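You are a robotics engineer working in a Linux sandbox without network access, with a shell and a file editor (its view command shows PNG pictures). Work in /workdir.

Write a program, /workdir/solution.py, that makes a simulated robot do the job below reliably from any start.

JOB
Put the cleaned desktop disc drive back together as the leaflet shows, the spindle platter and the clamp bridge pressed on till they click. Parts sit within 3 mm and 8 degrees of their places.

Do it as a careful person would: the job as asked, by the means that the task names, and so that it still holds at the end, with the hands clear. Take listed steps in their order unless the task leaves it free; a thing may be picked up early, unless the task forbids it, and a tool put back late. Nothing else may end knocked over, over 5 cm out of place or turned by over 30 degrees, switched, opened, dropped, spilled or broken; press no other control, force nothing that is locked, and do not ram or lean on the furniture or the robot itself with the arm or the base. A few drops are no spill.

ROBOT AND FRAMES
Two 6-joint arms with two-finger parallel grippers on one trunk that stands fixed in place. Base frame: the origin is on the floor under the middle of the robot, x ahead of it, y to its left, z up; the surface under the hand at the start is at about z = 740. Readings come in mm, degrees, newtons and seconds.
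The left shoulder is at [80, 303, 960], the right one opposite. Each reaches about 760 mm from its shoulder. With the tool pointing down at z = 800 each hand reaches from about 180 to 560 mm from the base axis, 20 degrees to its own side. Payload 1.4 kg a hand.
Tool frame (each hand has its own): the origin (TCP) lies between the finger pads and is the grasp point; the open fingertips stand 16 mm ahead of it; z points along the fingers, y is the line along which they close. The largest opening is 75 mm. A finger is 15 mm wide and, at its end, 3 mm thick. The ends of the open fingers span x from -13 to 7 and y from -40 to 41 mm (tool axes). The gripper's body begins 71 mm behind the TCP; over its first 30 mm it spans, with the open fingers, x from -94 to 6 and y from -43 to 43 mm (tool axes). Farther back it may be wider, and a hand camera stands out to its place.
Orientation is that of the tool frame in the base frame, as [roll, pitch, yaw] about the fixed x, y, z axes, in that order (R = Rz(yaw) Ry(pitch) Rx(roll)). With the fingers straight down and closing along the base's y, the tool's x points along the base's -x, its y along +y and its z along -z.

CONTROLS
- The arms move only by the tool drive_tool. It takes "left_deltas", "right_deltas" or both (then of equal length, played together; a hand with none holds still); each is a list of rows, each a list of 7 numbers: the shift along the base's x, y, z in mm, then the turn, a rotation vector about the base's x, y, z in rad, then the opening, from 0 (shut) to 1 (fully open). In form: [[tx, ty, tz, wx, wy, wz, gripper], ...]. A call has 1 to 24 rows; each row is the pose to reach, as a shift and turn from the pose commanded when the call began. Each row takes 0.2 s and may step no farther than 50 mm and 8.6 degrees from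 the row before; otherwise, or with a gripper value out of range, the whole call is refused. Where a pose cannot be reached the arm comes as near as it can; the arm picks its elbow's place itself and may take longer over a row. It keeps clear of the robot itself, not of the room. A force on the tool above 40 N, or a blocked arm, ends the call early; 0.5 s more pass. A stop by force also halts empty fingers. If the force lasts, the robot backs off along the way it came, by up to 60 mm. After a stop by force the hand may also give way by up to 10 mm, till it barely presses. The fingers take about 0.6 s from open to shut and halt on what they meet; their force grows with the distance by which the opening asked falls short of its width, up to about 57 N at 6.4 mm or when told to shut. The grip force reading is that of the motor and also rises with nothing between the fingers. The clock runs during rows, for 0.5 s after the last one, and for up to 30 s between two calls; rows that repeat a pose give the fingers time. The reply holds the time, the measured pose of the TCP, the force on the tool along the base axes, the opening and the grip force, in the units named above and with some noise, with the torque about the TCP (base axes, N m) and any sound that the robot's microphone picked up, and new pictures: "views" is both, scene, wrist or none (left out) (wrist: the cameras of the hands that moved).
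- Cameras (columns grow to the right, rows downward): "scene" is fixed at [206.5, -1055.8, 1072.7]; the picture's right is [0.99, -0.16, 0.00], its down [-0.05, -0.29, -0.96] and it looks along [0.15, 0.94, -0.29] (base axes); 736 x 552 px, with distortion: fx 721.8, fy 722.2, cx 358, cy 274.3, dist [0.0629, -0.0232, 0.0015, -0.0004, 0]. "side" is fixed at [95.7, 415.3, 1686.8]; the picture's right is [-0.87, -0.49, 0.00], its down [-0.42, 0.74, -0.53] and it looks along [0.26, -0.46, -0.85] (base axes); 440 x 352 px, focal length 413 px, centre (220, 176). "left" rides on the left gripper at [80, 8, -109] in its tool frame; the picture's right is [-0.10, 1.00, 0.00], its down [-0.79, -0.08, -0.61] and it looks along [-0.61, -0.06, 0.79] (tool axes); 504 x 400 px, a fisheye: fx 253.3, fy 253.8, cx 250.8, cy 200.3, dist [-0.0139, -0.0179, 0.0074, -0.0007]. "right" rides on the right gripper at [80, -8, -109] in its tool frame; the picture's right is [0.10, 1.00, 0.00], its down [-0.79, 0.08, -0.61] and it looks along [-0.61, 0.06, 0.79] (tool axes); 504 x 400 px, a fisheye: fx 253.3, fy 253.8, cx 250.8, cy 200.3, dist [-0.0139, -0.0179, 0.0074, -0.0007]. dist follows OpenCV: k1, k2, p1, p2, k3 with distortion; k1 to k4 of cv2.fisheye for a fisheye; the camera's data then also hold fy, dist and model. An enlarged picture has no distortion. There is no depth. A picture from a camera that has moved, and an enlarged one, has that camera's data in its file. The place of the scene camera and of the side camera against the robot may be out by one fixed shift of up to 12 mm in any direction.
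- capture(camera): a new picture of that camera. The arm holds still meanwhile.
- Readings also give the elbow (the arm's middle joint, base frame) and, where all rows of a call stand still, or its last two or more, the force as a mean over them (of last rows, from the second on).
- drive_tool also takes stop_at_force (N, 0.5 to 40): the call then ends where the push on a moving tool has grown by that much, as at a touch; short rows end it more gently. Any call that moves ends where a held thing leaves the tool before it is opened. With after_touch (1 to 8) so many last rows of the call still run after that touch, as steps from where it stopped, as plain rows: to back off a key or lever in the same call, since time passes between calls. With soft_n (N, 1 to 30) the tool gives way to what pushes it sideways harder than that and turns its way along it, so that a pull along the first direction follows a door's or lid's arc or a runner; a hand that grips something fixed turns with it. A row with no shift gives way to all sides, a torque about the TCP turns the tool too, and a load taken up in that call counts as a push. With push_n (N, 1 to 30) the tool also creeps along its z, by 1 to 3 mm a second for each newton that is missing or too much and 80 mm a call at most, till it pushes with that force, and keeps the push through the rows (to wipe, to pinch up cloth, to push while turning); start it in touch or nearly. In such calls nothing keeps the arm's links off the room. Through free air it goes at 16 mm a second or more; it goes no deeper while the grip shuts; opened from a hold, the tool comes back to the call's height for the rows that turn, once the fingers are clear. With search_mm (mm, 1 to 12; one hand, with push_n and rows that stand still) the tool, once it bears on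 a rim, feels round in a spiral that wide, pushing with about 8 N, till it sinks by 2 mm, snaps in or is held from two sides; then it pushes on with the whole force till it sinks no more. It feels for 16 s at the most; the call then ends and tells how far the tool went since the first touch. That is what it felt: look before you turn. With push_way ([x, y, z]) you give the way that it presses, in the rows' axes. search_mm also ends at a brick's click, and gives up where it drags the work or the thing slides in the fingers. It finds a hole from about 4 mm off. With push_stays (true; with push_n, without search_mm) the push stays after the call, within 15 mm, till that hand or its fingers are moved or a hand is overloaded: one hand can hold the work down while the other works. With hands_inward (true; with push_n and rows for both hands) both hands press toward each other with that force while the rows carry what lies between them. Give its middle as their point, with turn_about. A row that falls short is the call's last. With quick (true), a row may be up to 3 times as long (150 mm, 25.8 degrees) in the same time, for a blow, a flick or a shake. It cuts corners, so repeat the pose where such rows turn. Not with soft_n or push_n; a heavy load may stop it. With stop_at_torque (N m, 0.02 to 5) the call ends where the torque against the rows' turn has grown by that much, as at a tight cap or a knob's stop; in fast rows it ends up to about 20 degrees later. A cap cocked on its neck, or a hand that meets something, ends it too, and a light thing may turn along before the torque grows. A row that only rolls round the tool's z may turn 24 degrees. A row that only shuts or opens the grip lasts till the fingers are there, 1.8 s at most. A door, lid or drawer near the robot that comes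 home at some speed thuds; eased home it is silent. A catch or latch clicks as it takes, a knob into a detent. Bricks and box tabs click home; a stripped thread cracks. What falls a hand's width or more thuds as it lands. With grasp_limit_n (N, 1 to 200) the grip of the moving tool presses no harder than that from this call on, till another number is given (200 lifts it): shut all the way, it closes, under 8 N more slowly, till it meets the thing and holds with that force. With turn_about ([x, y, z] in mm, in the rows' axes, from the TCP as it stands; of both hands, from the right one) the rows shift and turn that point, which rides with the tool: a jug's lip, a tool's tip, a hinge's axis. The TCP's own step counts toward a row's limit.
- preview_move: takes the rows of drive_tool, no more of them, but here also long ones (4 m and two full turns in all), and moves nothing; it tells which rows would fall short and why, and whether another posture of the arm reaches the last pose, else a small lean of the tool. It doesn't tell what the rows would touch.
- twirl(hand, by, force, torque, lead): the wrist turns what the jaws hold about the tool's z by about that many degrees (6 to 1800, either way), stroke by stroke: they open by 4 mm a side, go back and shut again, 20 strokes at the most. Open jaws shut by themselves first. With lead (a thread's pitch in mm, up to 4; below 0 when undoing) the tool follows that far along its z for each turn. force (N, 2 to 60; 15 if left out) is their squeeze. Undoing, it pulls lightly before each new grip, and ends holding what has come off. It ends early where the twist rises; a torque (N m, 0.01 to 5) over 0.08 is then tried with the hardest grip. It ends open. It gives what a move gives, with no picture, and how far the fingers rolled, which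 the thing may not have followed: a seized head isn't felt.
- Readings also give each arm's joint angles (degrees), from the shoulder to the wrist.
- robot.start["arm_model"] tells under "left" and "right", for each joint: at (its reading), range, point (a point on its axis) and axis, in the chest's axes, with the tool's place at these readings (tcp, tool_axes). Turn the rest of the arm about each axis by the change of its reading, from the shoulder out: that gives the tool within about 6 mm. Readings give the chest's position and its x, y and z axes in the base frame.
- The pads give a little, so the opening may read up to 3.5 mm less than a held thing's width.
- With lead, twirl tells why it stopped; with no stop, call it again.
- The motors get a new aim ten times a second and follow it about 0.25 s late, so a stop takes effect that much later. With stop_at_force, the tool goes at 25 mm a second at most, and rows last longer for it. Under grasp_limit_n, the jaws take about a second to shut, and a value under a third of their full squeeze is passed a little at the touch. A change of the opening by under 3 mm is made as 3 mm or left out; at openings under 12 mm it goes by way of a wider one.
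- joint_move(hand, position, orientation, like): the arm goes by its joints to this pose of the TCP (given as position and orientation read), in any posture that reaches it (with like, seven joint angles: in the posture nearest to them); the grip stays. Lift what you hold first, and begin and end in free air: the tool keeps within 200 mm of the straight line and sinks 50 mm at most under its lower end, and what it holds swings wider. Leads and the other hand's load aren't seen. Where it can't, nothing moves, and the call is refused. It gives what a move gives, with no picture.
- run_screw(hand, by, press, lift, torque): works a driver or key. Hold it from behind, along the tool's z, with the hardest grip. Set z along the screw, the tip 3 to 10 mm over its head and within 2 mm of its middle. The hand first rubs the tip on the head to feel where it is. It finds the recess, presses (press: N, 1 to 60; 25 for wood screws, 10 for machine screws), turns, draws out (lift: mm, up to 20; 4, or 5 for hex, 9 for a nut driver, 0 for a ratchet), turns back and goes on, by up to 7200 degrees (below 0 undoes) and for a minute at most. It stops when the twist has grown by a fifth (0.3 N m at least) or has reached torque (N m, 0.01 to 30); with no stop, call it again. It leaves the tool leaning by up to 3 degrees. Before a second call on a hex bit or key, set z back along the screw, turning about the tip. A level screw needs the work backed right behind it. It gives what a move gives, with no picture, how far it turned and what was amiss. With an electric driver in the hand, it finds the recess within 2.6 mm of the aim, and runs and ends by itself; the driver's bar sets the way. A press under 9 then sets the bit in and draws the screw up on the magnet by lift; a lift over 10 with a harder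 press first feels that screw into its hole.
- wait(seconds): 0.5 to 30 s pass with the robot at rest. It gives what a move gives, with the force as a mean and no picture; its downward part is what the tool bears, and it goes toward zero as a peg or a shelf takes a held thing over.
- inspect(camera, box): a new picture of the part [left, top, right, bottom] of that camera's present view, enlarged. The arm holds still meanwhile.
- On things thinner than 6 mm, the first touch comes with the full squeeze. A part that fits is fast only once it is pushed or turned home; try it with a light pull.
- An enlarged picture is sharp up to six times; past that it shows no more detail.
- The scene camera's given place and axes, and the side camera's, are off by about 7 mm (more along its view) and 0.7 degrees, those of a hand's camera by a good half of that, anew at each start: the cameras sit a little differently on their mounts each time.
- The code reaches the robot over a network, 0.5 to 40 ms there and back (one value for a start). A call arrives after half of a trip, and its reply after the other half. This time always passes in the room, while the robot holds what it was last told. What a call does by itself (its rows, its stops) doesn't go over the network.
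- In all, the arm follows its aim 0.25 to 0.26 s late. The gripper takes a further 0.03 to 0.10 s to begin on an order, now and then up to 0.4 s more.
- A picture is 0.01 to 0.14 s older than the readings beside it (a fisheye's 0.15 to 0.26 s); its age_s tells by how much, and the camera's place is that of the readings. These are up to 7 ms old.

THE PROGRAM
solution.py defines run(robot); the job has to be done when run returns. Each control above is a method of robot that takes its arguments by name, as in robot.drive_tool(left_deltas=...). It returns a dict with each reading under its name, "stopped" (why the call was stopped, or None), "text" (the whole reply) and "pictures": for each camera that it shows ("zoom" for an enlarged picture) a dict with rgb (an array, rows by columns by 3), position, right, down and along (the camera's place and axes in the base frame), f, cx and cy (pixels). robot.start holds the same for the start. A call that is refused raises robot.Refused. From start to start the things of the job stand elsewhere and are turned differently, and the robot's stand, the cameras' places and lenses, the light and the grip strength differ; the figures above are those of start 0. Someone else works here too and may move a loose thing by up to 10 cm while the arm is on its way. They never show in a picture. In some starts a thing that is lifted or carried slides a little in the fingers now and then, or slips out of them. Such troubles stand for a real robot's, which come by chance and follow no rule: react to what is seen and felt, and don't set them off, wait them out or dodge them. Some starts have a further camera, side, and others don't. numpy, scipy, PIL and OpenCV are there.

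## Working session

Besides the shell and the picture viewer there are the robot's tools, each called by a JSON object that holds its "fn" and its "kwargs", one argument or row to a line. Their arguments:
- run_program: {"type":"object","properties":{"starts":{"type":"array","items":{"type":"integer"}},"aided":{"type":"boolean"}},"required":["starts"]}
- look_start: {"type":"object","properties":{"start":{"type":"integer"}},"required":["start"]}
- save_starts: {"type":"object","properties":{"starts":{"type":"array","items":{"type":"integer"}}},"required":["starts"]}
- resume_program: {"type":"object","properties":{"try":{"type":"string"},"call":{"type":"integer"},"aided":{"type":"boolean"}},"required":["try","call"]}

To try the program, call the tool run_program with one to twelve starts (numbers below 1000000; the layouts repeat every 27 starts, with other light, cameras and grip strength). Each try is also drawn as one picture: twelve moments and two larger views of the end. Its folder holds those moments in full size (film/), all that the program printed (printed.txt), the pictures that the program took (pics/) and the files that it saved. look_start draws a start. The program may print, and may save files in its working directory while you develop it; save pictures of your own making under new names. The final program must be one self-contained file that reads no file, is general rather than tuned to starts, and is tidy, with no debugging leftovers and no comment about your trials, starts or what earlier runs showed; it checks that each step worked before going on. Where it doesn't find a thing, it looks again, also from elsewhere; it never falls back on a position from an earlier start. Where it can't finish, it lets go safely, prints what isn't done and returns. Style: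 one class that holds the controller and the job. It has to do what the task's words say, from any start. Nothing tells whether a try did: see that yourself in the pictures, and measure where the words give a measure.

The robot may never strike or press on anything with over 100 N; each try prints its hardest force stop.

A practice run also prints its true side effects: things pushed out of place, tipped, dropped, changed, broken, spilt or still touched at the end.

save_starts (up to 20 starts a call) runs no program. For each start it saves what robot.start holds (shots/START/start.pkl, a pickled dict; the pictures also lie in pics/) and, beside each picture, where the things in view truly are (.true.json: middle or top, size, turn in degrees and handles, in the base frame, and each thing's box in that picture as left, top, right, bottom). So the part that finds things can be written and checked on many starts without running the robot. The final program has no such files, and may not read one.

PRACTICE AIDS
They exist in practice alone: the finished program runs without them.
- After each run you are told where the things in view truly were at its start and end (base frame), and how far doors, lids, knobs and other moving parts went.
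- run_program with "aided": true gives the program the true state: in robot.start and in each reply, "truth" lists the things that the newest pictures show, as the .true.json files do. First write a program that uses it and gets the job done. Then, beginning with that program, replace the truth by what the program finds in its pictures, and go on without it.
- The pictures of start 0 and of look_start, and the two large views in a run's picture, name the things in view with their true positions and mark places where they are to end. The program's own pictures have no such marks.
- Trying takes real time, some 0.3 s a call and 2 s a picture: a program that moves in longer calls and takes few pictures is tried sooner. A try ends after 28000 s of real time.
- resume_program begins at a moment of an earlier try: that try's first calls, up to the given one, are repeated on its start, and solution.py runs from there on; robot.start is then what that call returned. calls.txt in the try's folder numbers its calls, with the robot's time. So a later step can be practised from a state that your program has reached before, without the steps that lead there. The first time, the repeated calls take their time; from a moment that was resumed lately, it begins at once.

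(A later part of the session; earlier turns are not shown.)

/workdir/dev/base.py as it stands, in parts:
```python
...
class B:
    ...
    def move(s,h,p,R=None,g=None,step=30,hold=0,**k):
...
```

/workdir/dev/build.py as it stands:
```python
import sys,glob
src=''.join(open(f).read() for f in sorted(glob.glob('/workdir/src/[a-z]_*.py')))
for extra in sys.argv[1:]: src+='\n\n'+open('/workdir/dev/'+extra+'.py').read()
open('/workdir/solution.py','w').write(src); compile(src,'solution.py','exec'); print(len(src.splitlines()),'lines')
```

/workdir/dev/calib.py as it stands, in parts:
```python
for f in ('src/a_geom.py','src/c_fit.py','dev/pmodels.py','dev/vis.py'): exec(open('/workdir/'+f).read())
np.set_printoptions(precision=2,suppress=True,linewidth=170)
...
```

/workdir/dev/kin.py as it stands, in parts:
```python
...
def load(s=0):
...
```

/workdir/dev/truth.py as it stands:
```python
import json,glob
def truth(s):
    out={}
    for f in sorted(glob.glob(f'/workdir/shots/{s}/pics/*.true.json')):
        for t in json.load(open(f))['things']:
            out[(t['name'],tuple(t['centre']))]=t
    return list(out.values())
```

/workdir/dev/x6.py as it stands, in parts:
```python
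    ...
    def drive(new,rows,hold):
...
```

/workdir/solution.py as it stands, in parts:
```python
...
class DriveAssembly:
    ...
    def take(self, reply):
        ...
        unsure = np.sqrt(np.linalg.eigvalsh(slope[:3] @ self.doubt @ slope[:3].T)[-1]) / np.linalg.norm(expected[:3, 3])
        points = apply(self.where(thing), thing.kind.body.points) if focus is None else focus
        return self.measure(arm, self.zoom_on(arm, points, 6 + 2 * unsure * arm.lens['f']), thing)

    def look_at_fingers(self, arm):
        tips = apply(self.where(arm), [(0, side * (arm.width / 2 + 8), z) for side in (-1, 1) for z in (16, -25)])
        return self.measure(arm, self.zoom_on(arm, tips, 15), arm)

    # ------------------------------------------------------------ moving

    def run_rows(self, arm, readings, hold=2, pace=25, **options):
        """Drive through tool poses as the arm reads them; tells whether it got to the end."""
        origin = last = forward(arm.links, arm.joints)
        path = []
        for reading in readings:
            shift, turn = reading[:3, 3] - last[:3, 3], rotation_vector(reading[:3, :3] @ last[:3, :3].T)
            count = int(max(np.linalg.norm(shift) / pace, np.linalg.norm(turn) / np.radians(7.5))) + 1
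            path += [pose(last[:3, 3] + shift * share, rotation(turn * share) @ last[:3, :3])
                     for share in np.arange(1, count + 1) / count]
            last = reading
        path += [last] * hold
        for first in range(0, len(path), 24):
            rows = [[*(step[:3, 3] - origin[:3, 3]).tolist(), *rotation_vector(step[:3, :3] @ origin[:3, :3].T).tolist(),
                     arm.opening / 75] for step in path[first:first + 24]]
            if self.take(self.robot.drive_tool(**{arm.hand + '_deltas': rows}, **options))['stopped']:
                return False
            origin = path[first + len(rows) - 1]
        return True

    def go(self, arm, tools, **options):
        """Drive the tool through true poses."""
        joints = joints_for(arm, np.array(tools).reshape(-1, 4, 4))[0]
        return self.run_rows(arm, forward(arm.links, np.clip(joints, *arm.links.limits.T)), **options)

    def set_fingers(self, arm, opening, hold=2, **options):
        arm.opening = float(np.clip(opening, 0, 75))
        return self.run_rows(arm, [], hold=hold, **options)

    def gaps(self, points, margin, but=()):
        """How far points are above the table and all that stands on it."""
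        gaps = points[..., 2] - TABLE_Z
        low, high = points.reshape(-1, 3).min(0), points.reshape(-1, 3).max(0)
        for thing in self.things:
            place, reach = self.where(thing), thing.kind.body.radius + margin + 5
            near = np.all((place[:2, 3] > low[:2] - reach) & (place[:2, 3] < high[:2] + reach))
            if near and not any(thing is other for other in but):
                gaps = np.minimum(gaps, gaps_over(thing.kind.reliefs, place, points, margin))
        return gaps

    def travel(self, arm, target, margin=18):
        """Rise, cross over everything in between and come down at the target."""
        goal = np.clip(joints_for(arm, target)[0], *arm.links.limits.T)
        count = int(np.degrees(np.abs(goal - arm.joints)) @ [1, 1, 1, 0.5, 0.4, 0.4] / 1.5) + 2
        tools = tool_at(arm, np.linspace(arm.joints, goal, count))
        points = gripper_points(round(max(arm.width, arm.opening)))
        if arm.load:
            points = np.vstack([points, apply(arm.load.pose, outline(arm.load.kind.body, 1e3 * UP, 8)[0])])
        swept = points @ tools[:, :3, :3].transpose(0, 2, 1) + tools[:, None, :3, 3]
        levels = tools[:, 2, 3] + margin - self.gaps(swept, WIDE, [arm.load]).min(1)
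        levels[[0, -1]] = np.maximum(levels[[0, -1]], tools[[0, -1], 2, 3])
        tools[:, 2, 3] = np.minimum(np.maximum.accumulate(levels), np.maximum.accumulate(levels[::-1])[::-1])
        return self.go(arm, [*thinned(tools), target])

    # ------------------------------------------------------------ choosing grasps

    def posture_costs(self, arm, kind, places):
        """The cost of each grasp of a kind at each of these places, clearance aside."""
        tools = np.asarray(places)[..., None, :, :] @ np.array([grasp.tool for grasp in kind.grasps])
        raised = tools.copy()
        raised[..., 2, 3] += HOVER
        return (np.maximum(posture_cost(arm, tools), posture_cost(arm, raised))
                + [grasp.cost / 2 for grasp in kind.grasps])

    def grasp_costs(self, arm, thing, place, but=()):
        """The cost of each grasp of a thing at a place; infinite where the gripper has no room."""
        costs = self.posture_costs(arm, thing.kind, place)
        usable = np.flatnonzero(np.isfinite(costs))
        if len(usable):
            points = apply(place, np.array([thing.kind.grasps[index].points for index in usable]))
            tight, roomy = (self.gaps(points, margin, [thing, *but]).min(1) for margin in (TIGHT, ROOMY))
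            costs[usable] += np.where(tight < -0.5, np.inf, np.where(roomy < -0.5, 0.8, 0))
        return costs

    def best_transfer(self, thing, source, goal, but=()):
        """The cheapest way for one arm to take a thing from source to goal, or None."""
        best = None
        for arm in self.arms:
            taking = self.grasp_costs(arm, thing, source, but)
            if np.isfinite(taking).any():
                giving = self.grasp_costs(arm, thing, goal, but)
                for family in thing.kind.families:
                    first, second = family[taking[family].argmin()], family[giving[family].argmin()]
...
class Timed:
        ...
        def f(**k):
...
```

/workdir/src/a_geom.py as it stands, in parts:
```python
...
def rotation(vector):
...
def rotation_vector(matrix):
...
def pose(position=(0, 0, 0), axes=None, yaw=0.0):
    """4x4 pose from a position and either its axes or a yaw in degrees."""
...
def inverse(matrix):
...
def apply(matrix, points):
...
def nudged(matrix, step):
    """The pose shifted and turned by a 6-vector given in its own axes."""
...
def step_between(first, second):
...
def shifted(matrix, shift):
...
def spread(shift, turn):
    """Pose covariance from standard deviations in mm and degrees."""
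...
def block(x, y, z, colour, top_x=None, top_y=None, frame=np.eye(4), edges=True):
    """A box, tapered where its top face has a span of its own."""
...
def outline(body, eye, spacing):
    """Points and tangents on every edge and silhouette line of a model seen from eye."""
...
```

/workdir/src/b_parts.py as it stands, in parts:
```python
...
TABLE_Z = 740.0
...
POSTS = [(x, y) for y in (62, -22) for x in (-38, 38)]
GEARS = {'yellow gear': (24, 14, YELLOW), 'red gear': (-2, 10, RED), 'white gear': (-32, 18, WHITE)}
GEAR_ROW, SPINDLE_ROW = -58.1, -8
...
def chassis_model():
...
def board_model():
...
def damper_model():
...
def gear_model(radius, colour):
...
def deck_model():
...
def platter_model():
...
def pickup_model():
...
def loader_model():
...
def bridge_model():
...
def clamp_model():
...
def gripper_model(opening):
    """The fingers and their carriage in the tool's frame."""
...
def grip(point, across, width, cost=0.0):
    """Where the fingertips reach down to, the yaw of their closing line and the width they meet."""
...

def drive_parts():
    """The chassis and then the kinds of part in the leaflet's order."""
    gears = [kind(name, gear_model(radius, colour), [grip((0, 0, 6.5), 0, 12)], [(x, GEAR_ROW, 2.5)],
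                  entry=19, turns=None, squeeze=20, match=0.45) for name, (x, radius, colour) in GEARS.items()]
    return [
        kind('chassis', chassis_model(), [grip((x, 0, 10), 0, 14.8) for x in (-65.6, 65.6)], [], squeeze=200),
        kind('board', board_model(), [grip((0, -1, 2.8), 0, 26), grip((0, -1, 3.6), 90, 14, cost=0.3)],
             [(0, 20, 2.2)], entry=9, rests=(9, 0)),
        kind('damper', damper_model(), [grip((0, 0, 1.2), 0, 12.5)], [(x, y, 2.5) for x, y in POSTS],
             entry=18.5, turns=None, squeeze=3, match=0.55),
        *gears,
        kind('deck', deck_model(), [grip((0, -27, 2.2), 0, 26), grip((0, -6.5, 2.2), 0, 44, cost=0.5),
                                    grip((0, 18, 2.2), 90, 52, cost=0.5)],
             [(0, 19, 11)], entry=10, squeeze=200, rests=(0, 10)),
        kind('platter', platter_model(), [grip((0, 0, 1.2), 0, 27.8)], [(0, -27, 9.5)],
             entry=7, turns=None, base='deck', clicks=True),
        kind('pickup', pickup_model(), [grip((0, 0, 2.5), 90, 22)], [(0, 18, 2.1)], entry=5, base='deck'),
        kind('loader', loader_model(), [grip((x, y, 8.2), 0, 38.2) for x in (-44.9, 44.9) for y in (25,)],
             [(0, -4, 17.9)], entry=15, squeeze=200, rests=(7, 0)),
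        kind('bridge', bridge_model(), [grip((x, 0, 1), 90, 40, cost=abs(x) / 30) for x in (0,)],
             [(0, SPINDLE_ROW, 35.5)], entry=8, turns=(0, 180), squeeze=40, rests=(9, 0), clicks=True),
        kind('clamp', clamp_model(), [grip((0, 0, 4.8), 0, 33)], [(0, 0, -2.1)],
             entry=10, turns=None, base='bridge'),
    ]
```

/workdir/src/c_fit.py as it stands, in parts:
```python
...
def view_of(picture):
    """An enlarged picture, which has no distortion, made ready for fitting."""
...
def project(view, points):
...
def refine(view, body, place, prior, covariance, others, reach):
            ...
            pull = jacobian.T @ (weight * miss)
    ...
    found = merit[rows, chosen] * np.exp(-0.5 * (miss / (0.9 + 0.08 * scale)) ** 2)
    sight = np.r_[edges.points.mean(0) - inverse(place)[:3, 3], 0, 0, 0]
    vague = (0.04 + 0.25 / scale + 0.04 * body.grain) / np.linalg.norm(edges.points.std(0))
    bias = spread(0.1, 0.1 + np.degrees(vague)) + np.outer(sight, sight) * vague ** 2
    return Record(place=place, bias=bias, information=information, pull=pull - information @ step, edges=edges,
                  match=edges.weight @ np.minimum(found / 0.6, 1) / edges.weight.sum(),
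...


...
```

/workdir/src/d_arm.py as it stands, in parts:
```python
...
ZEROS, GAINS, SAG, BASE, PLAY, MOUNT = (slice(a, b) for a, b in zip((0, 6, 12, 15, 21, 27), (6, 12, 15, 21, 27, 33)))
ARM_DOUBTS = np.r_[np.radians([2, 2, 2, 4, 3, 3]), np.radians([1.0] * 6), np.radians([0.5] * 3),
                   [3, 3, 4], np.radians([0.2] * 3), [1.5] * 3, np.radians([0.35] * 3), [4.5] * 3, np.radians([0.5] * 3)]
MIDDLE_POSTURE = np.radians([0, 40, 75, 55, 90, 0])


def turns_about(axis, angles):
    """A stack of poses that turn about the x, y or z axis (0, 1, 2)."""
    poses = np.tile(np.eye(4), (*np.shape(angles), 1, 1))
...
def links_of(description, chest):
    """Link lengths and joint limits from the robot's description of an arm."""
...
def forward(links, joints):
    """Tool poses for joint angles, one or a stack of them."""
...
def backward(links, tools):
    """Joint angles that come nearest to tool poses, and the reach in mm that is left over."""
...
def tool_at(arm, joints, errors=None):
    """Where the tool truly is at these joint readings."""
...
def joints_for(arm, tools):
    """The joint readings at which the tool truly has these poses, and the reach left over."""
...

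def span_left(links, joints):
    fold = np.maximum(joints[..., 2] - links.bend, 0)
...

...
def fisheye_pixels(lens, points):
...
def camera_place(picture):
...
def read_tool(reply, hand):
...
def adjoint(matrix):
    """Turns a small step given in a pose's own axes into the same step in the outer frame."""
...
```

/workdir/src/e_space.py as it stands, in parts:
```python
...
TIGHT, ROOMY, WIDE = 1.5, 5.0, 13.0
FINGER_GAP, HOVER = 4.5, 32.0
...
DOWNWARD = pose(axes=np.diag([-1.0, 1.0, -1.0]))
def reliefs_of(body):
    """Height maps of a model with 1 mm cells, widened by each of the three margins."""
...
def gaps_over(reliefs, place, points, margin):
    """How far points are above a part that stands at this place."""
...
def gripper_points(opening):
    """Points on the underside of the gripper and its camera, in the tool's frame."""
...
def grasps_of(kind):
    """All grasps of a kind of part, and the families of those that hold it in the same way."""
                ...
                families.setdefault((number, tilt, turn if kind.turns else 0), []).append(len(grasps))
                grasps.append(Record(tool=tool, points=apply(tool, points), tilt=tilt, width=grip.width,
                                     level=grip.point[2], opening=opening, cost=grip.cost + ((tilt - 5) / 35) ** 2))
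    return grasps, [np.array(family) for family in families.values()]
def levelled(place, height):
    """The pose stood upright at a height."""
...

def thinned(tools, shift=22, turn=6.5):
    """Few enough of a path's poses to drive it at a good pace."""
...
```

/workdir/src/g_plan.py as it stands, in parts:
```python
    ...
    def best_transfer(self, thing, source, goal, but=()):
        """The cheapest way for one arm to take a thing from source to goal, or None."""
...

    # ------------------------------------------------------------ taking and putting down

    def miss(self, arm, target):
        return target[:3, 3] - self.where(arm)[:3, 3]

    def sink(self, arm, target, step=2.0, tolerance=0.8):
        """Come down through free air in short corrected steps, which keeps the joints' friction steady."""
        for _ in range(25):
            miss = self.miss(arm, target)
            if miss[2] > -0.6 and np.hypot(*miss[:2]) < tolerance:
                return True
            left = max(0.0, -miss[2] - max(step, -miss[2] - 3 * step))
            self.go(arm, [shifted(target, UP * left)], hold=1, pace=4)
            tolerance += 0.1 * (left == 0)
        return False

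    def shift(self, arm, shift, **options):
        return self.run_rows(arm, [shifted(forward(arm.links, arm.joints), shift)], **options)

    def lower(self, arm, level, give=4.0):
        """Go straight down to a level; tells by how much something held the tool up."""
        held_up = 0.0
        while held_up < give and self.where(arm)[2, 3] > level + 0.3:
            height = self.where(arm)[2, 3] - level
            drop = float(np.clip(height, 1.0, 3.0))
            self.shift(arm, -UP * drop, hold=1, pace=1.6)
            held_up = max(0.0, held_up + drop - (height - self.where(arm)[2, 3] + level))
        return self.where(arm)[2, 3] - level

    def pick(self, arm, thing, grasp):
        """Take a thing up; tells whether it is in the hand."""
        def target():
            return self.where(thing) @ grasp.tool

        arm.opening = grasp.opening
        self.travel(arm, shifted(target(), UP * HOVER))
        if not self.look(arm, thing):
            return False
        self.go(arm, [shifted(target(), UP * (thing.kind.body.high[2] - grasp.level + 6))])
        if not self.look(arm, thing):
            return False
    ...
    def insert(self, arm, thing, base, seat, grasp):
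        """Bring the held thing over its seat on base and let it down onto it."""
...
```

```bash
cd /workdir; python3 - <<'EOF'
import pickle,json,sys
sys.path.insert(0,'dev')
from truth import truth
st=pickle.load(open('shots/2/start.pkl','rb'))
print(st.keys()); print(st['text'][:1500])
for t in truth(2): print({k:v for k,v in t.items() if k not in('box',)})
EOF
ls start0/pics; cat runs/015_start2/printed.txt | head -40
```

```text
dict_keys(['stopped', 'text', 't', 'left_position', 'left_orientation', 'left_wrist_force', 'left_ft_torque', 'left_grip_width', 'left_grasp_force', 'left_joint angles', 'left_elbow', 'right_position', 'right_orientation', 'right_wrist_force', 'right_ft_torque', 'right_grip_width', 'right_grasp_force', 'right_joint angles', 'right_elbow', 'chest position', 'chest axes', 'pictures', 'arm_model'])
t: 0.0
left_position: [270.2, 43.8, 986.0]
left_orientation: [-179.9, 0.4, 179.9]
left_wrist_force: [0.0, -0.6, 0.0]
left_ft_torque: [0.0, 0.01, -0.02]
left_grip_width: 75.0
left_grasp_force: 0.1
left_joint angles: [45.3, 19.5, 0.0, 80.3, 79.9, 90.2, 45.2]
left_elbow: [136.1, 223.0, 1209.0]
right_position: [331.3, -214.6, 961.6]
right_orientation: [179.7, -0.1, 179.9]
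right_wrist_force: [1.3, -0.6, 0.0]
right_ft_torque: [0.02, 0.0, -0.01]
right_grip_width: 75.0
right_grasp_force: 0.0
right_joint angles: [15.0, 12.1, 0.0, 95.4, 72.5, 89.7, 15.1]
right_elbow: [133.0, -281.0, 1218.2]
chest position: [0.2, 0.1, 960.0]
chest axes: [[1.0, -0.0004, 0.0], [0.0004, 1.0, 0.0], [0.0, 0.0, 1.0]]
{'name': 'drive chassis', 'centre': [517.0, -28.0, 762.0], 'size': [146.0, 170.0, 44.0], 'yaw': -1.0, 'tilt': 0, 'foot_top_z': [740.0, 784.0]}
{'name': 'controller board', 'centre': [618.0, -300.0, 753.0], 'size': [54.0, 60.0, 8.0], 'yaw': -82.0, 'tilt': 0, 'foot_top_z': [749.0, 757.0]}
{'name': 'rubber damper', 'centre': [290.0, -219.0, 744.0], 'size': [13.0, 12.0, 9.0], 'yaw': 95.0, 'tilt': 0, 'foot_top_z': [740.0, 749.0]}
{'name': 'rubber damper', 'centre': [444.0, -290.0, 744.0], 'size': [13.0, 12.0, 9.0], 'yaw': 43.0, 'tilt': 0, 'foot_top_z': [740.0, 749.0]}
{'name': 'rubber damper', 'centre': [357.0, -270.0, 744.0], 'size': [13.0, 12.0, 9.0], 'yaw': -159.0, 'tilt': 0, 'foot_top_z': [740.0, 749.0]}
{'name': 'rubber damper', 'centre': [655.0, -246.0, 744.0], 'size': [13.0, 12.0, 9.0], 'yaw': -172.0, 'tilt': 0, 'foot_top_z': [740.0, 749.0]}
{'name': 'motor deck', 'centre': [316.0, -34.0, 748.0], 'size': [96.0, 102.0, 16.0], 'yaw': 83.0, 'tilt': 0, 'foot_top_z': [740.0, 756.0]}
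{'name': 'laser pickup', 'centre': [399.0, -201.0, 745.0], 'size': [44.0, 22.0, 10.0], 'yaw': -74.0, 'tilt': 0, 'foot_top_z': [740.0, 749.0]}
{'name': 'large gear', 'centre': [329.0, -453.0, 747.0], 'size': [36.0, 36.0, 15.0], 'yaw': 16.0, 'tilt': 0, 'foot_top_z': [740.0, 755.0]}
{'name': 'small gear', 'centre': [493.0, -321.0, 747.0], 'size': [20.0, 20.0, 15.0], 'yaw': -143.0, 'tilt': 0, 'foot_top_z': [740.0, 755.0]}
{'name': 'medium gear', 'centre': [468.0, -159.0, 747.0], 'size': [28.0, 28.0, 15.0], 'yaw': 115.0, 'tilt': 0, 'foot_top_z': [740.0, 755.0]}
{'name': 'disc loader', 'centre': [465.0, 193.0, 756.0], 'size': [128.0, 170.0, 19.0], 'yaw': -80.0, 'tilt': 0, 'foot_top_z': [747.0, 766.0]}
{'name': 'clamp disc', 'centre': [310.0, 60.0, 746.0], 'size': [33.0, 33.0, 12.0], 'yaw': -104.0, 'tilt': 0, 'foot_top_z': [740.0, 752.0]}
{'name': 'spindle platter', 'centre': [532.0, -467.0, 745.0], 'size': [28.0, 27.0, 11.0], 'yaw': -29.0, 'tilt': 0, 'foot_top_z': [740.0, 751.0]}
{'name': 'clamp bridge', 'centre': [481.0, 372.0, 753.0], 'size': [146.0, 40.0, 8.0], 'yaw': -13.0, 'tilt': 0, 'foot_top_z': [749.0, 757.0]}
{'name': 'antistatic pad', 'centre': [543.0, -185.0, 745.0], 'size': [56.0, 70.0, 10.0], 'yaw': -90.0, 'tilt': 0, 'foot_top_z': [740.0, 750.0]}
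000_left.json
000_left.png
000_right.json
000_right.png
000_scene.json
000_scene.png
000_side.json
000_side.png
no boardpin 0
no bridgepin 0
no board 10
```

```bash
cd /workdir; python3 - <<'EOF'
p='src/b_parts.py'; s=open(p).read()
a=s.index("def drive_parts")
s=s[:a]+'''def drive_parts():
    """The chassis and then the kinds of part in the leaflet's order."""
    walls = [grip((x, y, 11), 0, 14.8, cost=abs(y) / 60) for x in (-65.6, 65.6) for y in (-42, 0, 36)]
    walls += [grip((0, y, 11), 90, 3, cost=1.0) for y in (-83.6, 83.5)]
    motor = [grip((0, -27, 2.4), across, 26, cost=0.3 * bool(across)) for across in (0, 25, -25, 50, -50)]
    frame = [grip((x, 18, 2.4), 90, 52, cost=0.5 + abs(x) / 50) for x in (0, -14, 14)]
    strips = [grip((x, y, 8.2), 0, 38.2, cost=0.4) for x in (-44.9, 44.9) for y in (-15, 36)]
    gears = [kind(name, gear_model(radius, colour), [grip((0, 0, 6.8), 0, 13)], [(x, GEAR_ROW, 3.6)],
                  entry=18.2, turns=None, squeeze=20, match=0.6) for name, (x, radius, colour) in GEARS.items()]
    return [
        kind('chassis', chassis_model(), walls, [], squeeze=200),
        kind('board', board_model(), [grip((0, -1, 2.8), 0, 26), grip((0, -1, 3.6), 90, 14, cost=0.3)],
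             [(0, 20, 3.3)], entry=8.1, rests=(9, 0)),
        kind('damper', damper_model(), [grip((0, 0, 1.5), 0, 13)], [(x, y, 3.6) for x, y in POSTS],
             entry=17.7, turns=None, squeeze=3, match=0.55),
        *gears,
        kind('deck', deck_model(), motor + frame + [grip((0, -6.5, 2.4), 0, 44, cost=0.8)],
             [(0, 19, 12.6)], entry=8.7, squeeze=200, rests=(0, 10)),
        kind('platter', platter_model(), [grip((0, 0, 1.5), 0, 28)], [(0, -27, 9.5)],
             entry=6.7, turns=None, squeeze=200, base='deck', clicks=True),
        kind('pickup', pickup_model(), [grip((0, 0, 2.5), 90, 22), grip((0, 0, 4.4), 0, 44, cost=0.5)],
             [(0, 18.2, 2.1)], entry=4, base='deck'),
        kind('loader', loader_model(), [grip((0, -56.7, 8.2), 90, 54.8), grip((0, 75.2, 8.2), 90, 19.7, cost=0.6), *strips],
             [(0, -4, 19.2)], entry=10.5, squeeze=200, rests=(7, 0)),
        kind('bridge', bridge_model(), [grip((x, 0, 1.5), 90, 40, cost=abs(x) / 25) for x in (0, -25, 25)],
             [(0, SPINDLE_ROW, 36.6)], entry=7.2, turns=(0, 180), squeeze=200, rests=(9, 0), clicks=True),
        kind('clamp', clamp_model(), [grip((0, 0, 5.5), 0, 33)], [(0, 0, -2.1)],
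             entry=6, turns=None, base='bridge'),
    ]
'''
open(p,'w').write(s)

p='src/d_arm.py'; s=open(p).read()
s=s.replace('''MIDDLE_POSTURE = np.radians([0, 40, 75, 55, 90, 0])
''','''MIDDLE_POSTURE = np.radians([0, 40, 75, 55, 90, 0])
# Friction keeps a motor short of its aim by a share of the move, up to a limit; a link trails its motor by the slack.
LAG_SHARE, LAG_LIMIT = np.array([0.6, 0.83, 0.35, 0.2, 0.85, 0.8]), np.radians([0.2, 0.49, 0.2, 0.13, 0.22, 0.2])
SLACK = np.radians([0.147, 0, 0, 0, 0.045, 0])
''')
s=s.replace('''def span_left(''','''def aims_along(arm, path):
    """The motor angles that take the links along a path, and the aims that take the motors there."""
    def strokes(angles, now):
        return angles - np.vstack([now, now, now, now, angles])[:len(angles)]

    motors = path + SLACK * np.tanh(strokes(path, arm.joints) / np.radians(0.04))
    moves, lag = strokes(motors, arm.motors), 0
    for _ in range(12):
        lag = LAG_LIMIT * np.tanh(LAG_SHARE * (moves + lag) / LAG_LIMIT)
    return motors, motors + lag


def follow(arm, motors):
    """Take note of new motor angles and of the slack that they take up."""
    arm.motors, arm.joints = motors, np.clip(arm.joints, motors - SLACK, motors + SLACK)


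def joint_travel(first, second):
    return np.degrees(np.abs(first - second)) @ [1, 1, 1, 0.5, 0.4, 0.4]


def span_left(''')
open(p,'w').write(s)

p='src/e_space.py'; s=open(p).read()
a=s.index("def thinned")
s=s[:a]+'''def thinned(tools, shift=33, turn=6.5):
    """Few enough of a path's poses to drive it at a good pace."""
    kept = [tools[0]]
    for tool, ahead in zip(tools[1:], tools[2:]):
        step = step_between(kept[-1], ahead)
        if np.linalg.norm(step[:3]) > shift or np.degrees(np.linalg.norm(step[3:])) > turn:
            kept.append(tool)
    return kept + [tools[-1]]


def paced(tools, shift, turn):
    """The poses after the first, filled in so that no step is longer than shift mm or turn degrees."""
    path = []
    for first, second in zip(tools, tools[1:]):
        run, spin = second[:3, 3] - first[:3, 3], rotation_vector(second[:3, :3] @ first[:3, :3].T)
        count = int(max(np.linalg.norm(run) / shift, np.degrees(np.linalg.norm(spin)) / turn)) + 1
        path += [pose(first[:3, 3] + run * share, rotation(spin * share) @ first[:3, :3])
                 for share in np.arange(1, count + 1) / count]
    return path
'''
open(p,'w').write(s)

p='src/c_fit.py'; s=open(p).read()
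old=s[s.index("    sight = np.r_[edges.points.mean(0)"):s.index("    return Record(place=place, bias=bias")]
new='''    middle = edges.points.mean(0)
    sight = np.r_[middle - inverse(place)[:3, 3], 0, 0, 0]
    vague = (0.04 + 0.25 / scale + 0.04 * body.grain) / np.linalg.norm(edges.points.std(0))
    about_middle = adjoint(pose(middle))
    bias = about_middle @ spread(0.1, 0.1 + np.degrees(vague)) @ about_middle.T + np.outer(sight, sight) * vague ** 2
'''
s=s.replace(old,new)
open(p,'w').write(s)
EOF
cat > src/f_core.py <<'EOF'


# ---------------------------------------------------------------- the controller

UP = np.array([0.0, 0.0, 1.0])
ON_TABLE = spread((2, 2, 0.3), (0.3, 0.3, 2))
SLID = spread(2.5, 5)


class Setback(Exception):
    """A step did not go as it should."""


class DriveAssembly:
    """Finds the parts, keeps an estimate of them and of the arms' errors, and builds the drive."""

    def __init__(self, robot):
        self.robot, self.reply = robot, robot.start
        self.kinds = {kind.name: kind for kind in drive_parts()}
        for kind in self.kinds.values():
            kind.reliefs = reliefs_of(kind.body)
            kind.grasps, kind.families = grasps_of(kind)
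        self.doubt = np.zeros((0, 0))
        self.things = []
        self.arms = [self.new_arm('left', 1), self.new_arm('right', -1)]

    # ------------------------------------------------------------ the estimate

    def new_block(self, covariance):
        self.doubt = block_diag(self.doubt, covariance)
        return np.arange(len(self.doubt) - len(covariance), len(self.doubt))

    def new_arm(self, hand, side):
        start = self.robot.start
        links = links_of(start['arm_model'][hand], np.array(start['chest position']))
        tool, lens = read_tool(start, hand), start['pictures'][hand]
        joints = backward(links, tool)[0]
        return Record(hand=hand, side=side, links=links, lens=lens, mount=inverse(tool) @ camera_place(lens),
                      errors=np.zeros(len(ARM_DOUBTS)), block=self.new_block(np.diag(ARM_DOUBTS ** 2)),
                      joints=joints, motors=joints, aim=joints, looked_from=joints, opening=75.0,
                      width=start[hand + '_grip_width'], load=None)

    def new_thing(self, kind, place, covariance):
        thing = Record(kind=kind, pose=place, holder=None, block=self.new_block(covariance), seat=None)
        self.things.append(thing)
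        return thing

    def reset(self, thing, holder, place, covariance):
        """Start a thing's estimate afresh at a place in the base frame, riding on holder."""
        thing.holder, thing.pose = holder, inverse(self.where(holder)) @ place
        self.doubt[thing.block, :] = self.doubt[:, thing.block] = 0
        self.loosen(thing, covariance)

    def attach(self, thing, holder):
        """Let a thing ride on another holder from now on, keeping what is known of its place."""
        place = self.where(thing)
        change = adjoint(inverse(place)) @ (self.influence(thing) - self.influence(holder))
        thing.holder, thing.pose = holder, inverse(self.where(holder)) @ place
        self.doubt[thing.block, :] = change @ self.doubt
        self.doubt[:, thing.block] = self.doubt @ change.T

    def loosen(self, thing, covariance):
        self.doubt[np.ix_(thing.block, thing.block)] += covariance

    def where(self, item):
        """The pose of an arm's tool or of a thing in the base frame."""
        if item is None:
            return np.eye(4)
        if hasattr(item, 'hand'):
            return tool_at(item, item.joints)
        return self.where(item.holder) @ item.pose

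    def camera(self, arm):
        return nudged(self.where(arm) @ arm.mount, arm.errors[MOUNT])

    def influence(self, item):
        """How each number of the estimate moves an item, as steps in the base frame."""
        steps = np.zeros((6, len(self.doubt)))
        if hasattr(item, 'hand'):
            tool = self.where(item)
            changed = [tool_at(item, item.joints, item.errors + 1e-4 * way) for way in np.eye(len(item.errors))]
            steps[:, item.block] = adjoint(tool) @ np.array([step_between(tool, c) for c in changed]).T / 1e-4
        elif item is not None:
            steps = self.influence(item.holder)
            steps[:, item.block] += adjoint(self.where(item))
        return steps

    def sighting(self, arm, item):
        """An item's pose in an arm's camera, and how each number of the estimate changes it."""
        camera, place = self.camera(arm), self.where(item)
        steps = self.influence(item) - self.influence(arm)
        steps[:, arm.block[MOUNT]] -= adjoint(camera)
        return inverse(camera) @ place, adjoint(inverse(place)) @ steps

    def surprise(self, arm, item, found):
        """By how many standard deviations a fit differs from what was expected."""
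        expected, slope = self.sighting(arm, item)
        information = found.information + 1e-4 * np.eye(6)
        miss = step_between(expected, found.place) + np.linalg.solve(information, found.pull)
        return np.sqrt(miss @ np.linalg.solve(slope @ self.doubt @ slope.T + found.bias + np.linalg.inv(information), miss))

    def absorb(self, arm, item, found):
        """Correct the estimate by a fit (an iterated Kalman step)."""
        damping = np.linalg.inv(np.eye(6) + found.information @ found.bias)
        information, pull = damping @ found.information, damping @ found.pull
        done = np.zeros(len(self.doubt))
        for _ in range(2):
            expected, slope = self.sighting(arm, item)
            gain = self.doubt @ slope.T @ np.linalg.inv(np.eye(6) + information @ slope @ self.doubt @ slope.T)
            step = gain @ (information @ (step_between(expected, found.place) + slope @ done) + pull) - done
            done += step
            for other in self.arms:
                other.errors += step[other.block]
            for thing in self.things:
                thing.pose = nudged(thing.pose, step[thing.block])
        self.doubt -= gain @ information @ slope @ self.doubt
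        self.doubt = (self.doubt + self.doubt.T) / 2

    def forget_play(self, arm):
        """The play in an arm is another after each move."""
        travel = joint_travel(arm.joints, arm.looked_from)
        keep = np.exp(-travel / 40) * (1 - 0.02 * min(1.0, travel))
        play = arm.block[PLAY]
        arm.errors[PLAY] *= keep
        self.doubt[play, :] *= keep
        self.doubt[:, play] *= keep
        self.doubt[play, play] += (1 - keep ** 2) * ARM_DOUBTS[PLAY] ** 2
        arm.looked_from = arm.joints

    # ------------------------------------------------------------ looking

    def zoom(self, arm, box):
        picture = self.robot.inspect(camera=arm.hand, box=[int(v) for v in box])['pictures']['zoom']
        follow(arm, backward(arm.links, camera_place(picture) @ inverse(arm.mount))[0])
        self.forget_play(arm)
        return view_of(picture)

    def zoom_on(self, arm, points, border=8):
        """An enlarged picture that shows these points of the base frame."""
        size = np.array(arm.lens['rgb'].shape[1::-1])
        pixels = np.clip(fisheye_pixels(arm.lens, apply(inverse(self.camera(arm)), points)), 0, size)
        half = np.clip(np.ptp(pixels, axis=0).max() / 2 + border, 32, 125)
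        middle = np.clip((pixels.min(0) + pixels.max(0)) / 2, half, size - half)
        return self.zoom(arm, np.r_[middle - half, middle + half])

    def scene_for(self, arm, but):
        """Everything known, apart from one item, as models in an arm's camera."""
        back = inverse(self.camera(arm))
        scene = [(thing.kind.body, back @ self.where(thing)) for thing in self.things if thing is not but]
        return scene + [(gripper_model(arm.width), back @ self.where(arm))] * (but is not arm)

    def fit_item(self, arm, view, item, extra=0, yaws=(0,)):
        """Fit an item's model to a picture; None if it does not show there."""
        body = gripper_model(arm.width) if item is arm else item.kind.body
        expected, slope = self.sighting(arm, item)
        covariance = 1.5 * slope @ self.doubt @ slope.T + spread(0.7, 0.5) + extra
        found = fit(view, body, expected, covariance, self.scene_for(arm, item), yaws)
        return found if found and found.match > (0.8 if item is arm else item.kind.match) else None

    def measure(self, arm, view, thing, upset):
        """Correct the estimate by what a picture shows of a thing that may have been upset by so much."""
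        found = self.fit_item(arm, view, thing, upset)
        if found:
            if self.surprise(arm, thing, found) > 4.5:
                self.loosen(thing, upset)
            self.absorb(arm, thing, found)
        return bool(found)

    def look(self, arm, thing, upset=ON_TABLE, focus=None):
        """Take a close look at a thing, or at the given points of it; tells whether it showed."""
        self.forget_play(arm)
        expected, slope = self.sighting(arm, thing)
        unsure = np.sqrt(np.linalg.eigvalsh((slope @ self.doubt @ slope.T + upset)[:3, :3])[-1])
        points = apply(self.where(thing), thing.kind.body.points) if focus is None else focus
        view = self.zoom_on(arm, points, 6 + 2 * unsure / np.linalg.norm(expected[:3, 3]) * arm.lens['f'])
        return self.measure(arm, view, thing, upset)

    def look_at_fingers(self, arm):
        tips = apply(self.where(arm), [(0, side * (arm.width / 2 + 8), z) for side in (-1, 1) for z in (16, -25)])
        found = self.fit_item(arm, self.zoom_on(arm, tips, 15), arm)
        if found:
            self.absorb(arm, arm, found)
        return bool(found)
EOF
cat > src/g_move.py <<'EOF'

    # ------------------------------------------------------------ moving

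    def send(self, arm, readings, **options):
        """Drive through tool poses as the arm reads them; tells whether the call ran to its end."""
        origin = forward(arm.links, arm.aim)
        rows = [[*(step[:3, 3] - origin[:3, 3]).tolist(), *rotation_vector(step[:3, :3] @ origin[:3, :3].T).tolist(),
                 arm.opening / 75] for step in readings]
        self.reply = self.robot.drive_tool(**{arm.hand + '_deltas': rows}, **options)
        whole = not self.reply['stopped'] and 'out of reach' not in self.reply['text']
        arm.aim = backward(arm.links, readings[-1])[0]
        if whole and arm.width == self.reply[arm.hand + '_grip_width'] is None:
            pass
        arm.width = self.reply[arm.hand + '_grip_width']
        return whole
EOF
python3 - <<'EOF'
import re
p='/workdir/src/g_move.py'
open(p,'w').write('''
    # ------------------------------------------------------------ moving

    def send(self, arm, readings, passing=(), **options):
        """Drive through tool poses as the arm reads them; tells whether the call ran to its end."""
        origin = forward(arm.links, arm.aim)
        rows = [[*(step[:3, 3] - origin[:3, 3]).tolist(), *rotation_vector(step[:3, :3] @ origin[:3, :3].T).tolist(),
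                 arm.opening / 75] for step in readings]
        self.reply = self.robot.drive_tool(**{arm.hand + '_deltas': rows}, **options)
        whole = not self.reply['stopped'] and 'out of reach' not in self.reply['text']
        for motors in [*passing, backward(arm.links, read_tool(self.reply, arm.hand))[0]]:
            follow(arm, motors)
        arm.aim = backward(arm.links, readings[-1])[0] if whole else arm.motors
        arm.width = self.reply[arm.hand + '_grip_width']
        return whole

    def go(self, arm, tools, pace=35, hold=2, touching=False):
        """Drive the tool through true poses; in free air, learn how far the arm sags from its aim."""
        path = joints_for(arm, np.array(paced([self.where(arm), *tools], pace, 7)))[0]
        motors, aims = aims_along(arm, np.clip(path, *arm.links.limits.T))
        trust = 1 - 0.65 * np.exp(-joint_travel(arm.joints, path[-1]) / 12)
        readings = paced(forward(arm.links, np.vstack([arm.aim, aims])), 48, 8.4)
        readings += readings[-1:] * hold
        for first in range(0, len(readings), 24):
            if not self.send(arm, readings[first:first + 24], () if touching else motors[:-1]):
                if touching:
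                    return
                raise Setback(f"the {arm.hand} arm was stopped ({self.reply['stopped'] or 'out of reach'})")
        if not touching:
            arm.aim = arm.aim + trust * (arm.motors - motors[-1])

    def set_fingers(self, arm, opening, hold=2, **options):
        arm.opening = float(np.clip(opening, 0, 75))
        self.send(arm, [forward(arm.links, arm.aim)] * hold, **options)

    def settle(self, arm, target, tolerance):
        """Correct the tool's place until it is within a tolerance sideways."""
        for attempt in range(7):
            miss = target[:3, 3] - self.where(arm)[:3, 3]
            if np.hypot(*miss[:2]) < tolerance * (1 + 0.15 * attempt) and abs(miss[2]) < 1.5:
                break
            self.go(arm, [target], pace=8, hold=1)

    def rise(self, arm, height, pace=10):
        self.go(arm, [shifted(self.where(arm), UP * height)], pace=pace)

    def gaps(self, points, margin, but=()):
        """How far points are above the table and all that stands on it."""
        gaps = points[..., 2] - TABLE_Z
        low, high = points.reshape(-1, 3).min(0), points.reshape(-1, 3).max(0)
        for thing in self.things:
            place, reach = self.where(thing), thing.kind.body.radius + margin + 5
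            near = np.all((place[:2, 3] > low[:2] - reach) & (place[:2, 3] < high[:2] + reach))
            if near and not any(thing is other for other in but):
                gaps = np.minimum(gaps, gaps_over(thing.kind.reliefs, place, points, margin))
        return gaps

    def travel(self, arm, target, margin=18):
        """Rise, cross over everything in between and come down at the target."""
        goal = np.clip(joints_for(arm, target)[0], *arm.links.limits.T)
        tools = tool_at(arm, np.linspace(arm.joints, goal, int(joint_travel(goal, arm.joints) / 1.5) + 2))
        points = gripper_points(round(max(arm.width, arm.opening)))
        if arm.load:
            points = np.vstack([points, apply(arm.load.pose, outline(arm.load.kind.body, 1e3 * UP, 8)[0])])
        swept = points @ tools[:, :3, :3].transpose(0, 2, 1) + tools[:, None, :3, 3]
        levels = tools[:, 2, 3] + margin - self.gaps(swept, WIDE, [arm.load]).min(1)
        levels[[0, -1]] = np.maximum(levels[[0, -1]], tools[[0, -1], 2, 3])
        tools[:, 2, 3] = np.minimum(np.maximum.accumulate(levels), np.maximum.accumulate(levels[::-1])[::-1])
        self.go(arm, [*thinned(tools), target])

    def park(self, arm):
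        """Move an arm up to its own side, out of the other's way."""
        place = pose((290, arm.side * 400, 960), yaw=arm.side * 15) @ DOWNWARD
        if np.linalg.norm(step_between(self.where(arm), place)[:3]) > 40:
            self.travel(arm, place, margin=40)

    def call_on(self, arm):
        self.park(self.arms[arm.side > 0])
''')
s=open('/workdir/src/g_plan.py').read()
a=s.index("    # ------------------------------------------------------------ taking and putting down")
open('/workdir/src/i_plan.py','w').write(s[:a].rstrip()+'\n')
import os; os.remove('/workdir/src/g_plan.py')
open('/workdir/src/j_handle.py','w').write('''
    # ------------------------------------------------------------ taking and putting down

    def pick(self, arm, thing, grasp):
        """Take a thing up."""
        def target():
            return self.where(thing) @ grasp.tool

        arm.opening = grasp.opening
        self.travel(arm, shifted(target(), UP * HOVER))
        if not self.look(arm, thing):
            raise Setback(f'the {thing.kind.name} is not where it was')
        self.go(arm, [shifted(target(), UP * (thing.kind.body.high[2] - grasp.level + 5))], pace=10)
        if not self.look(arm, thing):
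            raise Setback(f'the {thing.kind.name} is not where it was')
        self.settle(arm, shifted(target(), UP * (thing.kind.body.high[2] - grasp.level + 4)), 1.5)
        self.go(arm, [shifted(target(), UP * 0.5)], pace=5, hold=1)
        self.settle(arm, target(), 2)
        self.forget_play(arm)
        self.attach(thing, arm)
        self.loosen(thing, grasp.upset)
        self.set_fingers(arm, 0, hold=4, grasp_limit_n=thing.kind.squeeze)
        arm.load = thing
        self.rise(arm, 25, pace=6)
        if not self.look(arm, thing, SLID):
            raise Setback(f'the {thing.kind.name} is not in the hand')

    def tool_for(self, thing, goal, grasp):
        """Where the tool must be for the thing that it holds to be at goal."""
        if thing.kind.turns is None:
            twist = grasp.tool[:3, :3] @ thing.pose[:3, :3]
            goal = goal @ pose(yaw=np.degrees(np.arctan2(twist[1, 0] - twist[0, 1], twist[0, 0] + twist[1, 1])))
        return goal @ inverse(thing.pose)

    def let_go(self, arm):
        arm.load = None
        self.set_fingers(arm, arm.width + 8, hold=3, grasp_limit_n=200)

    def set_down(self, arm, thing, goal, grasp):
        """Stand the held thing on the table."""
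        self.travel(arm, shifted(self.tool_for(thing, goal, grasp), UP * 15))
        self.look(arm, thing, SLID)
        target = self.tool_for(thing, goal, grasp)
        self.go(arm, [shifted(target, UP * 5)], pace=5, hold=1)
        self.go(arm, [shifted(target, UP * -2.5)], pace=2.5, hold=1, touching=True)
        self.reset(thing, None, levelled(self.where(thing), TABLE_Z), ON_TABLE)
        self.let_go(arm)
        self.rise(arm, HOVER)
        if not self.look(arm, thing):
            raise Setback(f'the {thing.kind.name} does not stand where it was put')

    def insert(self, arm, thing, base, seat, grasp):
        """Bring the held thing over its seat on base and let it down onto it."""
        kind = thing.kind

        def target(height):
            return shifted(self.tool_for(thing, self.where(base) @ seat, grasp), UP * height)

        def offset():
            return self.where(thing)[:3, 3] - (self.where(base) @ seat)[:3, 3]

        def look():
            around = apply(self.where(base) @ seat, [(x, y, 5) for x in (-50, 50) for y in (-50, 50)])
            return self.look(arm, thing, SLID), self.look(arm, base, focus=around)

        self.travel(arm, target(kind.entry + 16))
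        look()
        for attempt in range(4):
            self.go(arm, [target(kind.entry + 4)], pace=6)
            look()
            self.settle(arm, target(kind.entry + 2.5), 0.7)
            print('  entry', offset(), kind.entry)
            self.go(arm, [target(kind.entry - 6.5)], pace=2, touching=True)
            print('  plunge', offset(), self.reply[arm.hand + '_wrist_force'])
            look()
            print('  seen  ', offset(), fmt(step_between(self.where(base) @ seat, self.where(thing))))
            if offset()[2] < kind.entry - 2.5:
                break
        self.go(arm, [target(-2.5)], pace=3, touching=True)
        print('  down', offset(), self.reply[arm.hand + '_wrist_force'])
        return target, offset
''')
p='/workdir/src/e_space.py'; s=open(p).read()
s=s.replace('''                grasps.append(Record(tool=tool, points=apply(tool, points), tilt=tilt, width=grip.width,
''','''                closing = np.r_[tool[:3, 1], 0, 0, 0]
                grasps.append(Record(tool=tool, points=apply(tool, points), tilt=tilt, width=grip.width,
                                     upset=spread(0.5, (1, 1, 2)) + 2 * np.outer(closing, closing),
''')
open(p,'w').write(s)
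EOF
cat > dev/debug.py <<'EOF'
import time, pickle
np.set_printoptions(precision=1,suppress=True,linewidth=190)
NAMES={'drive chassis':'chassis','controller board':'board','rubber damper':'damper','motor deck':'deck','laser pickup':'pickup','large gear':'white gear','small gear':'red gear','medium gear':'yellow gear','disc loader':'loader','clamp disc':'clamp','spindle platter':'platter','clamp bridge':'bridge'}
def truth_pose(t):
    zc=t['centre'][2]-t['size'][2]/2 if t['tilt'] else t['foot_top_z'][0]
    return pose([t['centre'][0],t['centre'][1],zc],yaw=t['yaw'])
def fmt(e): return '%s %s'%(e[:3],np.degrees(e[3:]))
_LOG=[]
def log(*a):
    if not _LOG: _LOG.append(open('log.txt','w'))
    _print(*a,file=_LOG[0],flush=True)
_print=print
def say(*a): log(*a); _print(*a)
print=log
_fit=fit; _last=[None]
def fit(*a,**k):
    _last[0]=_fit(*a,**k); return _last[0]
class Debug(DriveAssembly):
    count=0; verbose=True; log=[]; t0=time.time(); save=True; calls=0
    def fit_item(self,arm,view,item,*a,**k):
        expected,slope=self.sighting(arm,item)
        r=super().fit_item(arm,view,item,*a,**k); f=_last[0]; name='fingers' if item is arm else item.kind.name
        Debug.count+=1
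        if Debug.save:
            im=(255*(view.image[...,::-1]/255)**.75).astype(np.uint8).copy()
            if f:
                for p,m,w in zip(project(view,apply(f.place,f.edges.points)),f.miss,f.weight):
                    cv2.circle(im,tuple(np.rint(p*16).astype(int)),14,(0,255,0) if abs(m)<1 and w>0.05*f.weight.max() else (0,0,255),-1,cv2.LINE_AA,4)
            cv2.imwrite('f%03d_%s.jpg'%(Debug.count,name.replace(' ','')),im,[1,85])
        if self.verbose: log('   f%03d %s %s'%(Debug.count,arm.hand[0],name),'none' if not f else 'm=%.2f n=%d s=%.1f %s%s'%(f.match,f.support,self.surprise(arm,item,f),fmt(step_between(expected,f.place)),'' if r else ' REJECT'))
        if f and Debug.keep: Debug.log.append(dict(n=Debug.count,hand=arm.hand,name=name,joints=arm.joints,place=f.place,information=f.information,match=f.match,expected=expected,f=view.f,centre=view.centre,held=getattr(item,'holder',None) is arm,scene=[(t.kind.name,inverse(self.camera(arm))@self.where(t)) for t in self.things if t is not item],tool=inverse(self.camera(arm))@self.where(arm),width=arm.width,jpg=cv2.imencode('.jpg',view.image[...,::-1].astype(np.uint8),[1,95])[1]))
        return r
    keep=False
    def send(self,arm,readings,*a,**k):
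        r=super().send(arm,readings,*a,**k)
        extra=[l for l in self.reply['text'].split('\n') if not l.startswith(('left_','right_','chest','t:'))]
        if extra or not r: log('   !',self.reply['stopped'],extra)
        return r
    def from_truth(self):
        for t in self.robot.start['truth']:
            if t['name'] in NAMES: self.new_thing(self.kinds[NAMES[t['name']]],truth_pose(t),spread((.5,.5,.3),(.3,.3,.5)) if not t['tilt'] else spread(3,6))
    def named(self,name): return [t for t in self.things if t.kind.name==name]
    def dump(self):
        if Debug.keep: pickle.dump(Debug.log,open('fits.pkl','wb'))
EOF
cat > dev/x3.py <<'EOF'
def run(robot):
    Debug.keep=True
    j=Debug(robot); j.from_truth(); ch=j.named('chassis')[0]
    first=[(t.pose[:2,3].copy(),t.kind.body.radius) for t in j.things if t.kind.name in('board','loader','bridge','deck')]
    for arm in j.arms:
        j.look_at_fingers(arm)
        for n in ('board','bridge','loader','deck','chassis'):
            t=j.named(n)[0]; u=fisheye_pixels(arm.lens,apply(inverse(j.camera(arm)),t.pose[None,:3,3]))[0]
            if 30<u[0]<470 and 30<u[1]<290: j.look(arm,t)
    def refind(th):
        r=robot.capture(camera='scene')
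        for t in r['truth']:
            if NAMES.get(t['name'])==th.kind.name and all(np.linalg.norm(j.where(o)[:2,3]-t['centre'][:2])>8 for o in j.named(th.kind.name) if o is not th):
                j.reset(th,None,truth_pose(t),spread((3,3,.5),(1,1,3))); log('refound',t)
    try:
      for kind in list(j.kinds.values())[1:]:
        for k,seat in enumerate(kind.seats):
          for attempt in range(3):
           try:
            base=j.named(kind.base)[0]
            cands=[t for t in j.named(kind.name) if t.seat is None]
            th=min(cands,key=lambda t:np.linalg.norm(t.pose[:2,3]-ch.pose[:2,3]))
            def direct(src):
                opts=[(j.best_transfer(th,src,j.where(base)@seat@pose(yaw=y)),y) for y in (kind.turns or (0,))]
                return min(((p,y) for p,y in opts if p),key=lambda e:e[0].cost,default=(None,0))
            p,y=direct(th.pose)
            if p is None or p.cost>4:
                spots=[(x,yy) for x in range(310,480,25) for yy in range(-400,400,25) if all(np.linalg.norm(np.array([x,yy])-c)>r+kind.body.radius+5 for c,r in first+[(j.where(t)[:2,3],t.kind.body.radius) for t in j.things if t is not th])]
                spots=sorted(spots,key=lambda s:np.hypot(s[0]-350,s[1]))[:8]; best=None
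                for s_ in spots:
                    for yaw in range(0,360,30) if kind.turns else (0,):
                        mid=pose((*s_,TABLE_Z),yaw=yaw); a=j.best_transfer(th,th.pose,mid)
                        b=a and direct(mid)[0]
                        if b and (best is None or a.cost+b.cost<best[0]): best=(a.cost+b.cost,a)
                if best is None and p is None: say('NO WAY',kind.name); break
                if best:
                    a=best[1]; log('relay',kind.name,a.arm.hand,a.take.tilt,a.goal[:3,3],'%.1f'%best[0]); j.call_on(a.arm)
                    j.pick(a.arm,th,a.take); log('  pick',a.arm.width)
                    j.set_down(a.arm,th,a.goal,a.give); p,y=direct(th.pose)
            log('==',kind.name,k,p.arm.hand,'tilt',p.take.tilt,'w',p.take.width,'cost %.1f'%p.cost,'t=%.0f'%j.reply['t'],'real %.0f'%(time.time()-Debug.t0)); j.call_on(p.arm); arm=p.arm
            j.pick(arm,th,p.take); log('  pick',arm.width,j.reply[arm.hand+'_grasp_force'],fmt(step_between(inverse(p.take.tool),th.pose)))
            S=seat@pose(yaw=y); target,offset=j.insert(arm,th,base,S,p.give)
            if kind.clicks:
                for d in (8,16,24,32,40):
                    j.go(arm,[target(-d)],pace=50,hold=3,touching=True); log('  press',d,offset(),j.reply[arm.hand+'_wrist_force'])
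                    if 'click' in j.reply['text']: break
                j.go(arm,[target(-1)],pace=50,touching=True); log('  eased',offset())
            j.attach(th,base); j.loosen(th,spread((1,1,3),2)); j.loosen(ch,spread((1,1,0),(0,0,.5))); j.let_go(arm); j.rise(arm,HOVER)
            j.look(arm,base); j.look(arm,th,spread((2,2,4),4)); th.seat=k
            say('  seated',kind.name,fmt(step_between(S,th.pose)),'t=%.0f'%j.reply['t'])
            break
           except Setback as e:
            say('SETBACK',e)
            for a in j.arms:
                if a.load: j.attach(a.load,None); j.let_go(a); j.rise(a,40)
            refind(th)
      for a in j.arms: j.park(a)
    finally: j.dump()
EOF
python3 dev/build.py debug x3; python3 - <<'EOF'
import sys; sys.path.insert(0,'/workdir/dev')
from truth import truth
for s in range(27):
    t={x['name']:x for x in truth(s)}; c=t['drive chassis']; d=t.get('motor deck'); print(s,c['centre'][:2],c['yaw'],'deck',d and (d['centre'],d['tilt']))
EOF
```

```text
1303 lines
0 [431.0, -151.0] 79.0 deck ([611.0, -218.0, 754.0], 6)
1 [585.0, -37.0] 173.0 deck ([514.0, -496.0, 754.0], 7)
2 [517.0, -28.0] -1.0 deck ([316.0, -34.0, 748.0], 0)
3 [464.0, 74.0] -95.0 deck ([385.0, -384.0, 748.0], 0)
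4 [423.0, 60.0] 121.0 deck ([627.0, 34.0, 748.0], 0)
5 [486.0, 135.0] 94.0 deck ([503.0, -107.0, 758.0], 10)
6 [482.0, -40.0] -97.0 deck ([468.0, -479.0, 748.0], 0)
7 [532.0, -9.0] 171.0 deck ([405.0, -358.0, 748.0], 0)
8 [298.0, 176.0] 1.0 deck ([322.0, -251.0, 756.0], 7)
9 [469.0, 102.0] -82.0 deck ([389.0, -70.0, 748.0], 0)
10 [557.0, -45.0] 1.0 deck ([432.0, -353.0, 756.0], 6)
11 [622.0, 77.0] -100.0 deck ([496.0, -221.0, 753.0], 5)
12 [503.0, -100.0] -92.0 deck ([507.0, -274.0, 758.0], 0)
13 [654.0, -20.0] -169.0 deck ([480.0, -208.0, 748.0], 0)
14 [442.0, 163.0] 13.0 deck ([370.0, -221.0, 748.0], 0)
15 [571.0, 39.0] -84.0 deck ([579.0, -141.0, 758.0], 0)
16 [401.0, 225.0] 6.0 deck ([359.0, -65.0, 756.0], 10)
17 [593.0, 71.0] -102.0 deck ([478.0, -118.0, 758.0], 0)
18 [560.0, -84.0] -111.0 deck ([426.0, -351.0, 748.0], 0)
19 [443.0, 174.0] -91.0 deck ([558.0, -3.0, 758.0], 0)
20 [495.0, 79.0] -83.0 deck ([420.0, -267.0, 748.0], 0)
21 [454.0, -10.0] 94.0 deck ([416.0, -259.0, 754.0], 5)
22 [468.0, 136.0] 87.0 deck ([387.0, -239.0, 748.0], 0)
23 [346.0, 173.0] -94.0 deck ([521.0, -43.0, 756.0], 9)
24 [353.0, 172.0] 96.0 deck ([543.0, -52.0, 758.0], 0)
25 [515.0, -62.0] 23.0 deck ([492.0, -267.0, 758.0], 0)
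26 [461.0, 25.0] 100.0 deck ([461.0, -198.0, 758.0], 0)
```

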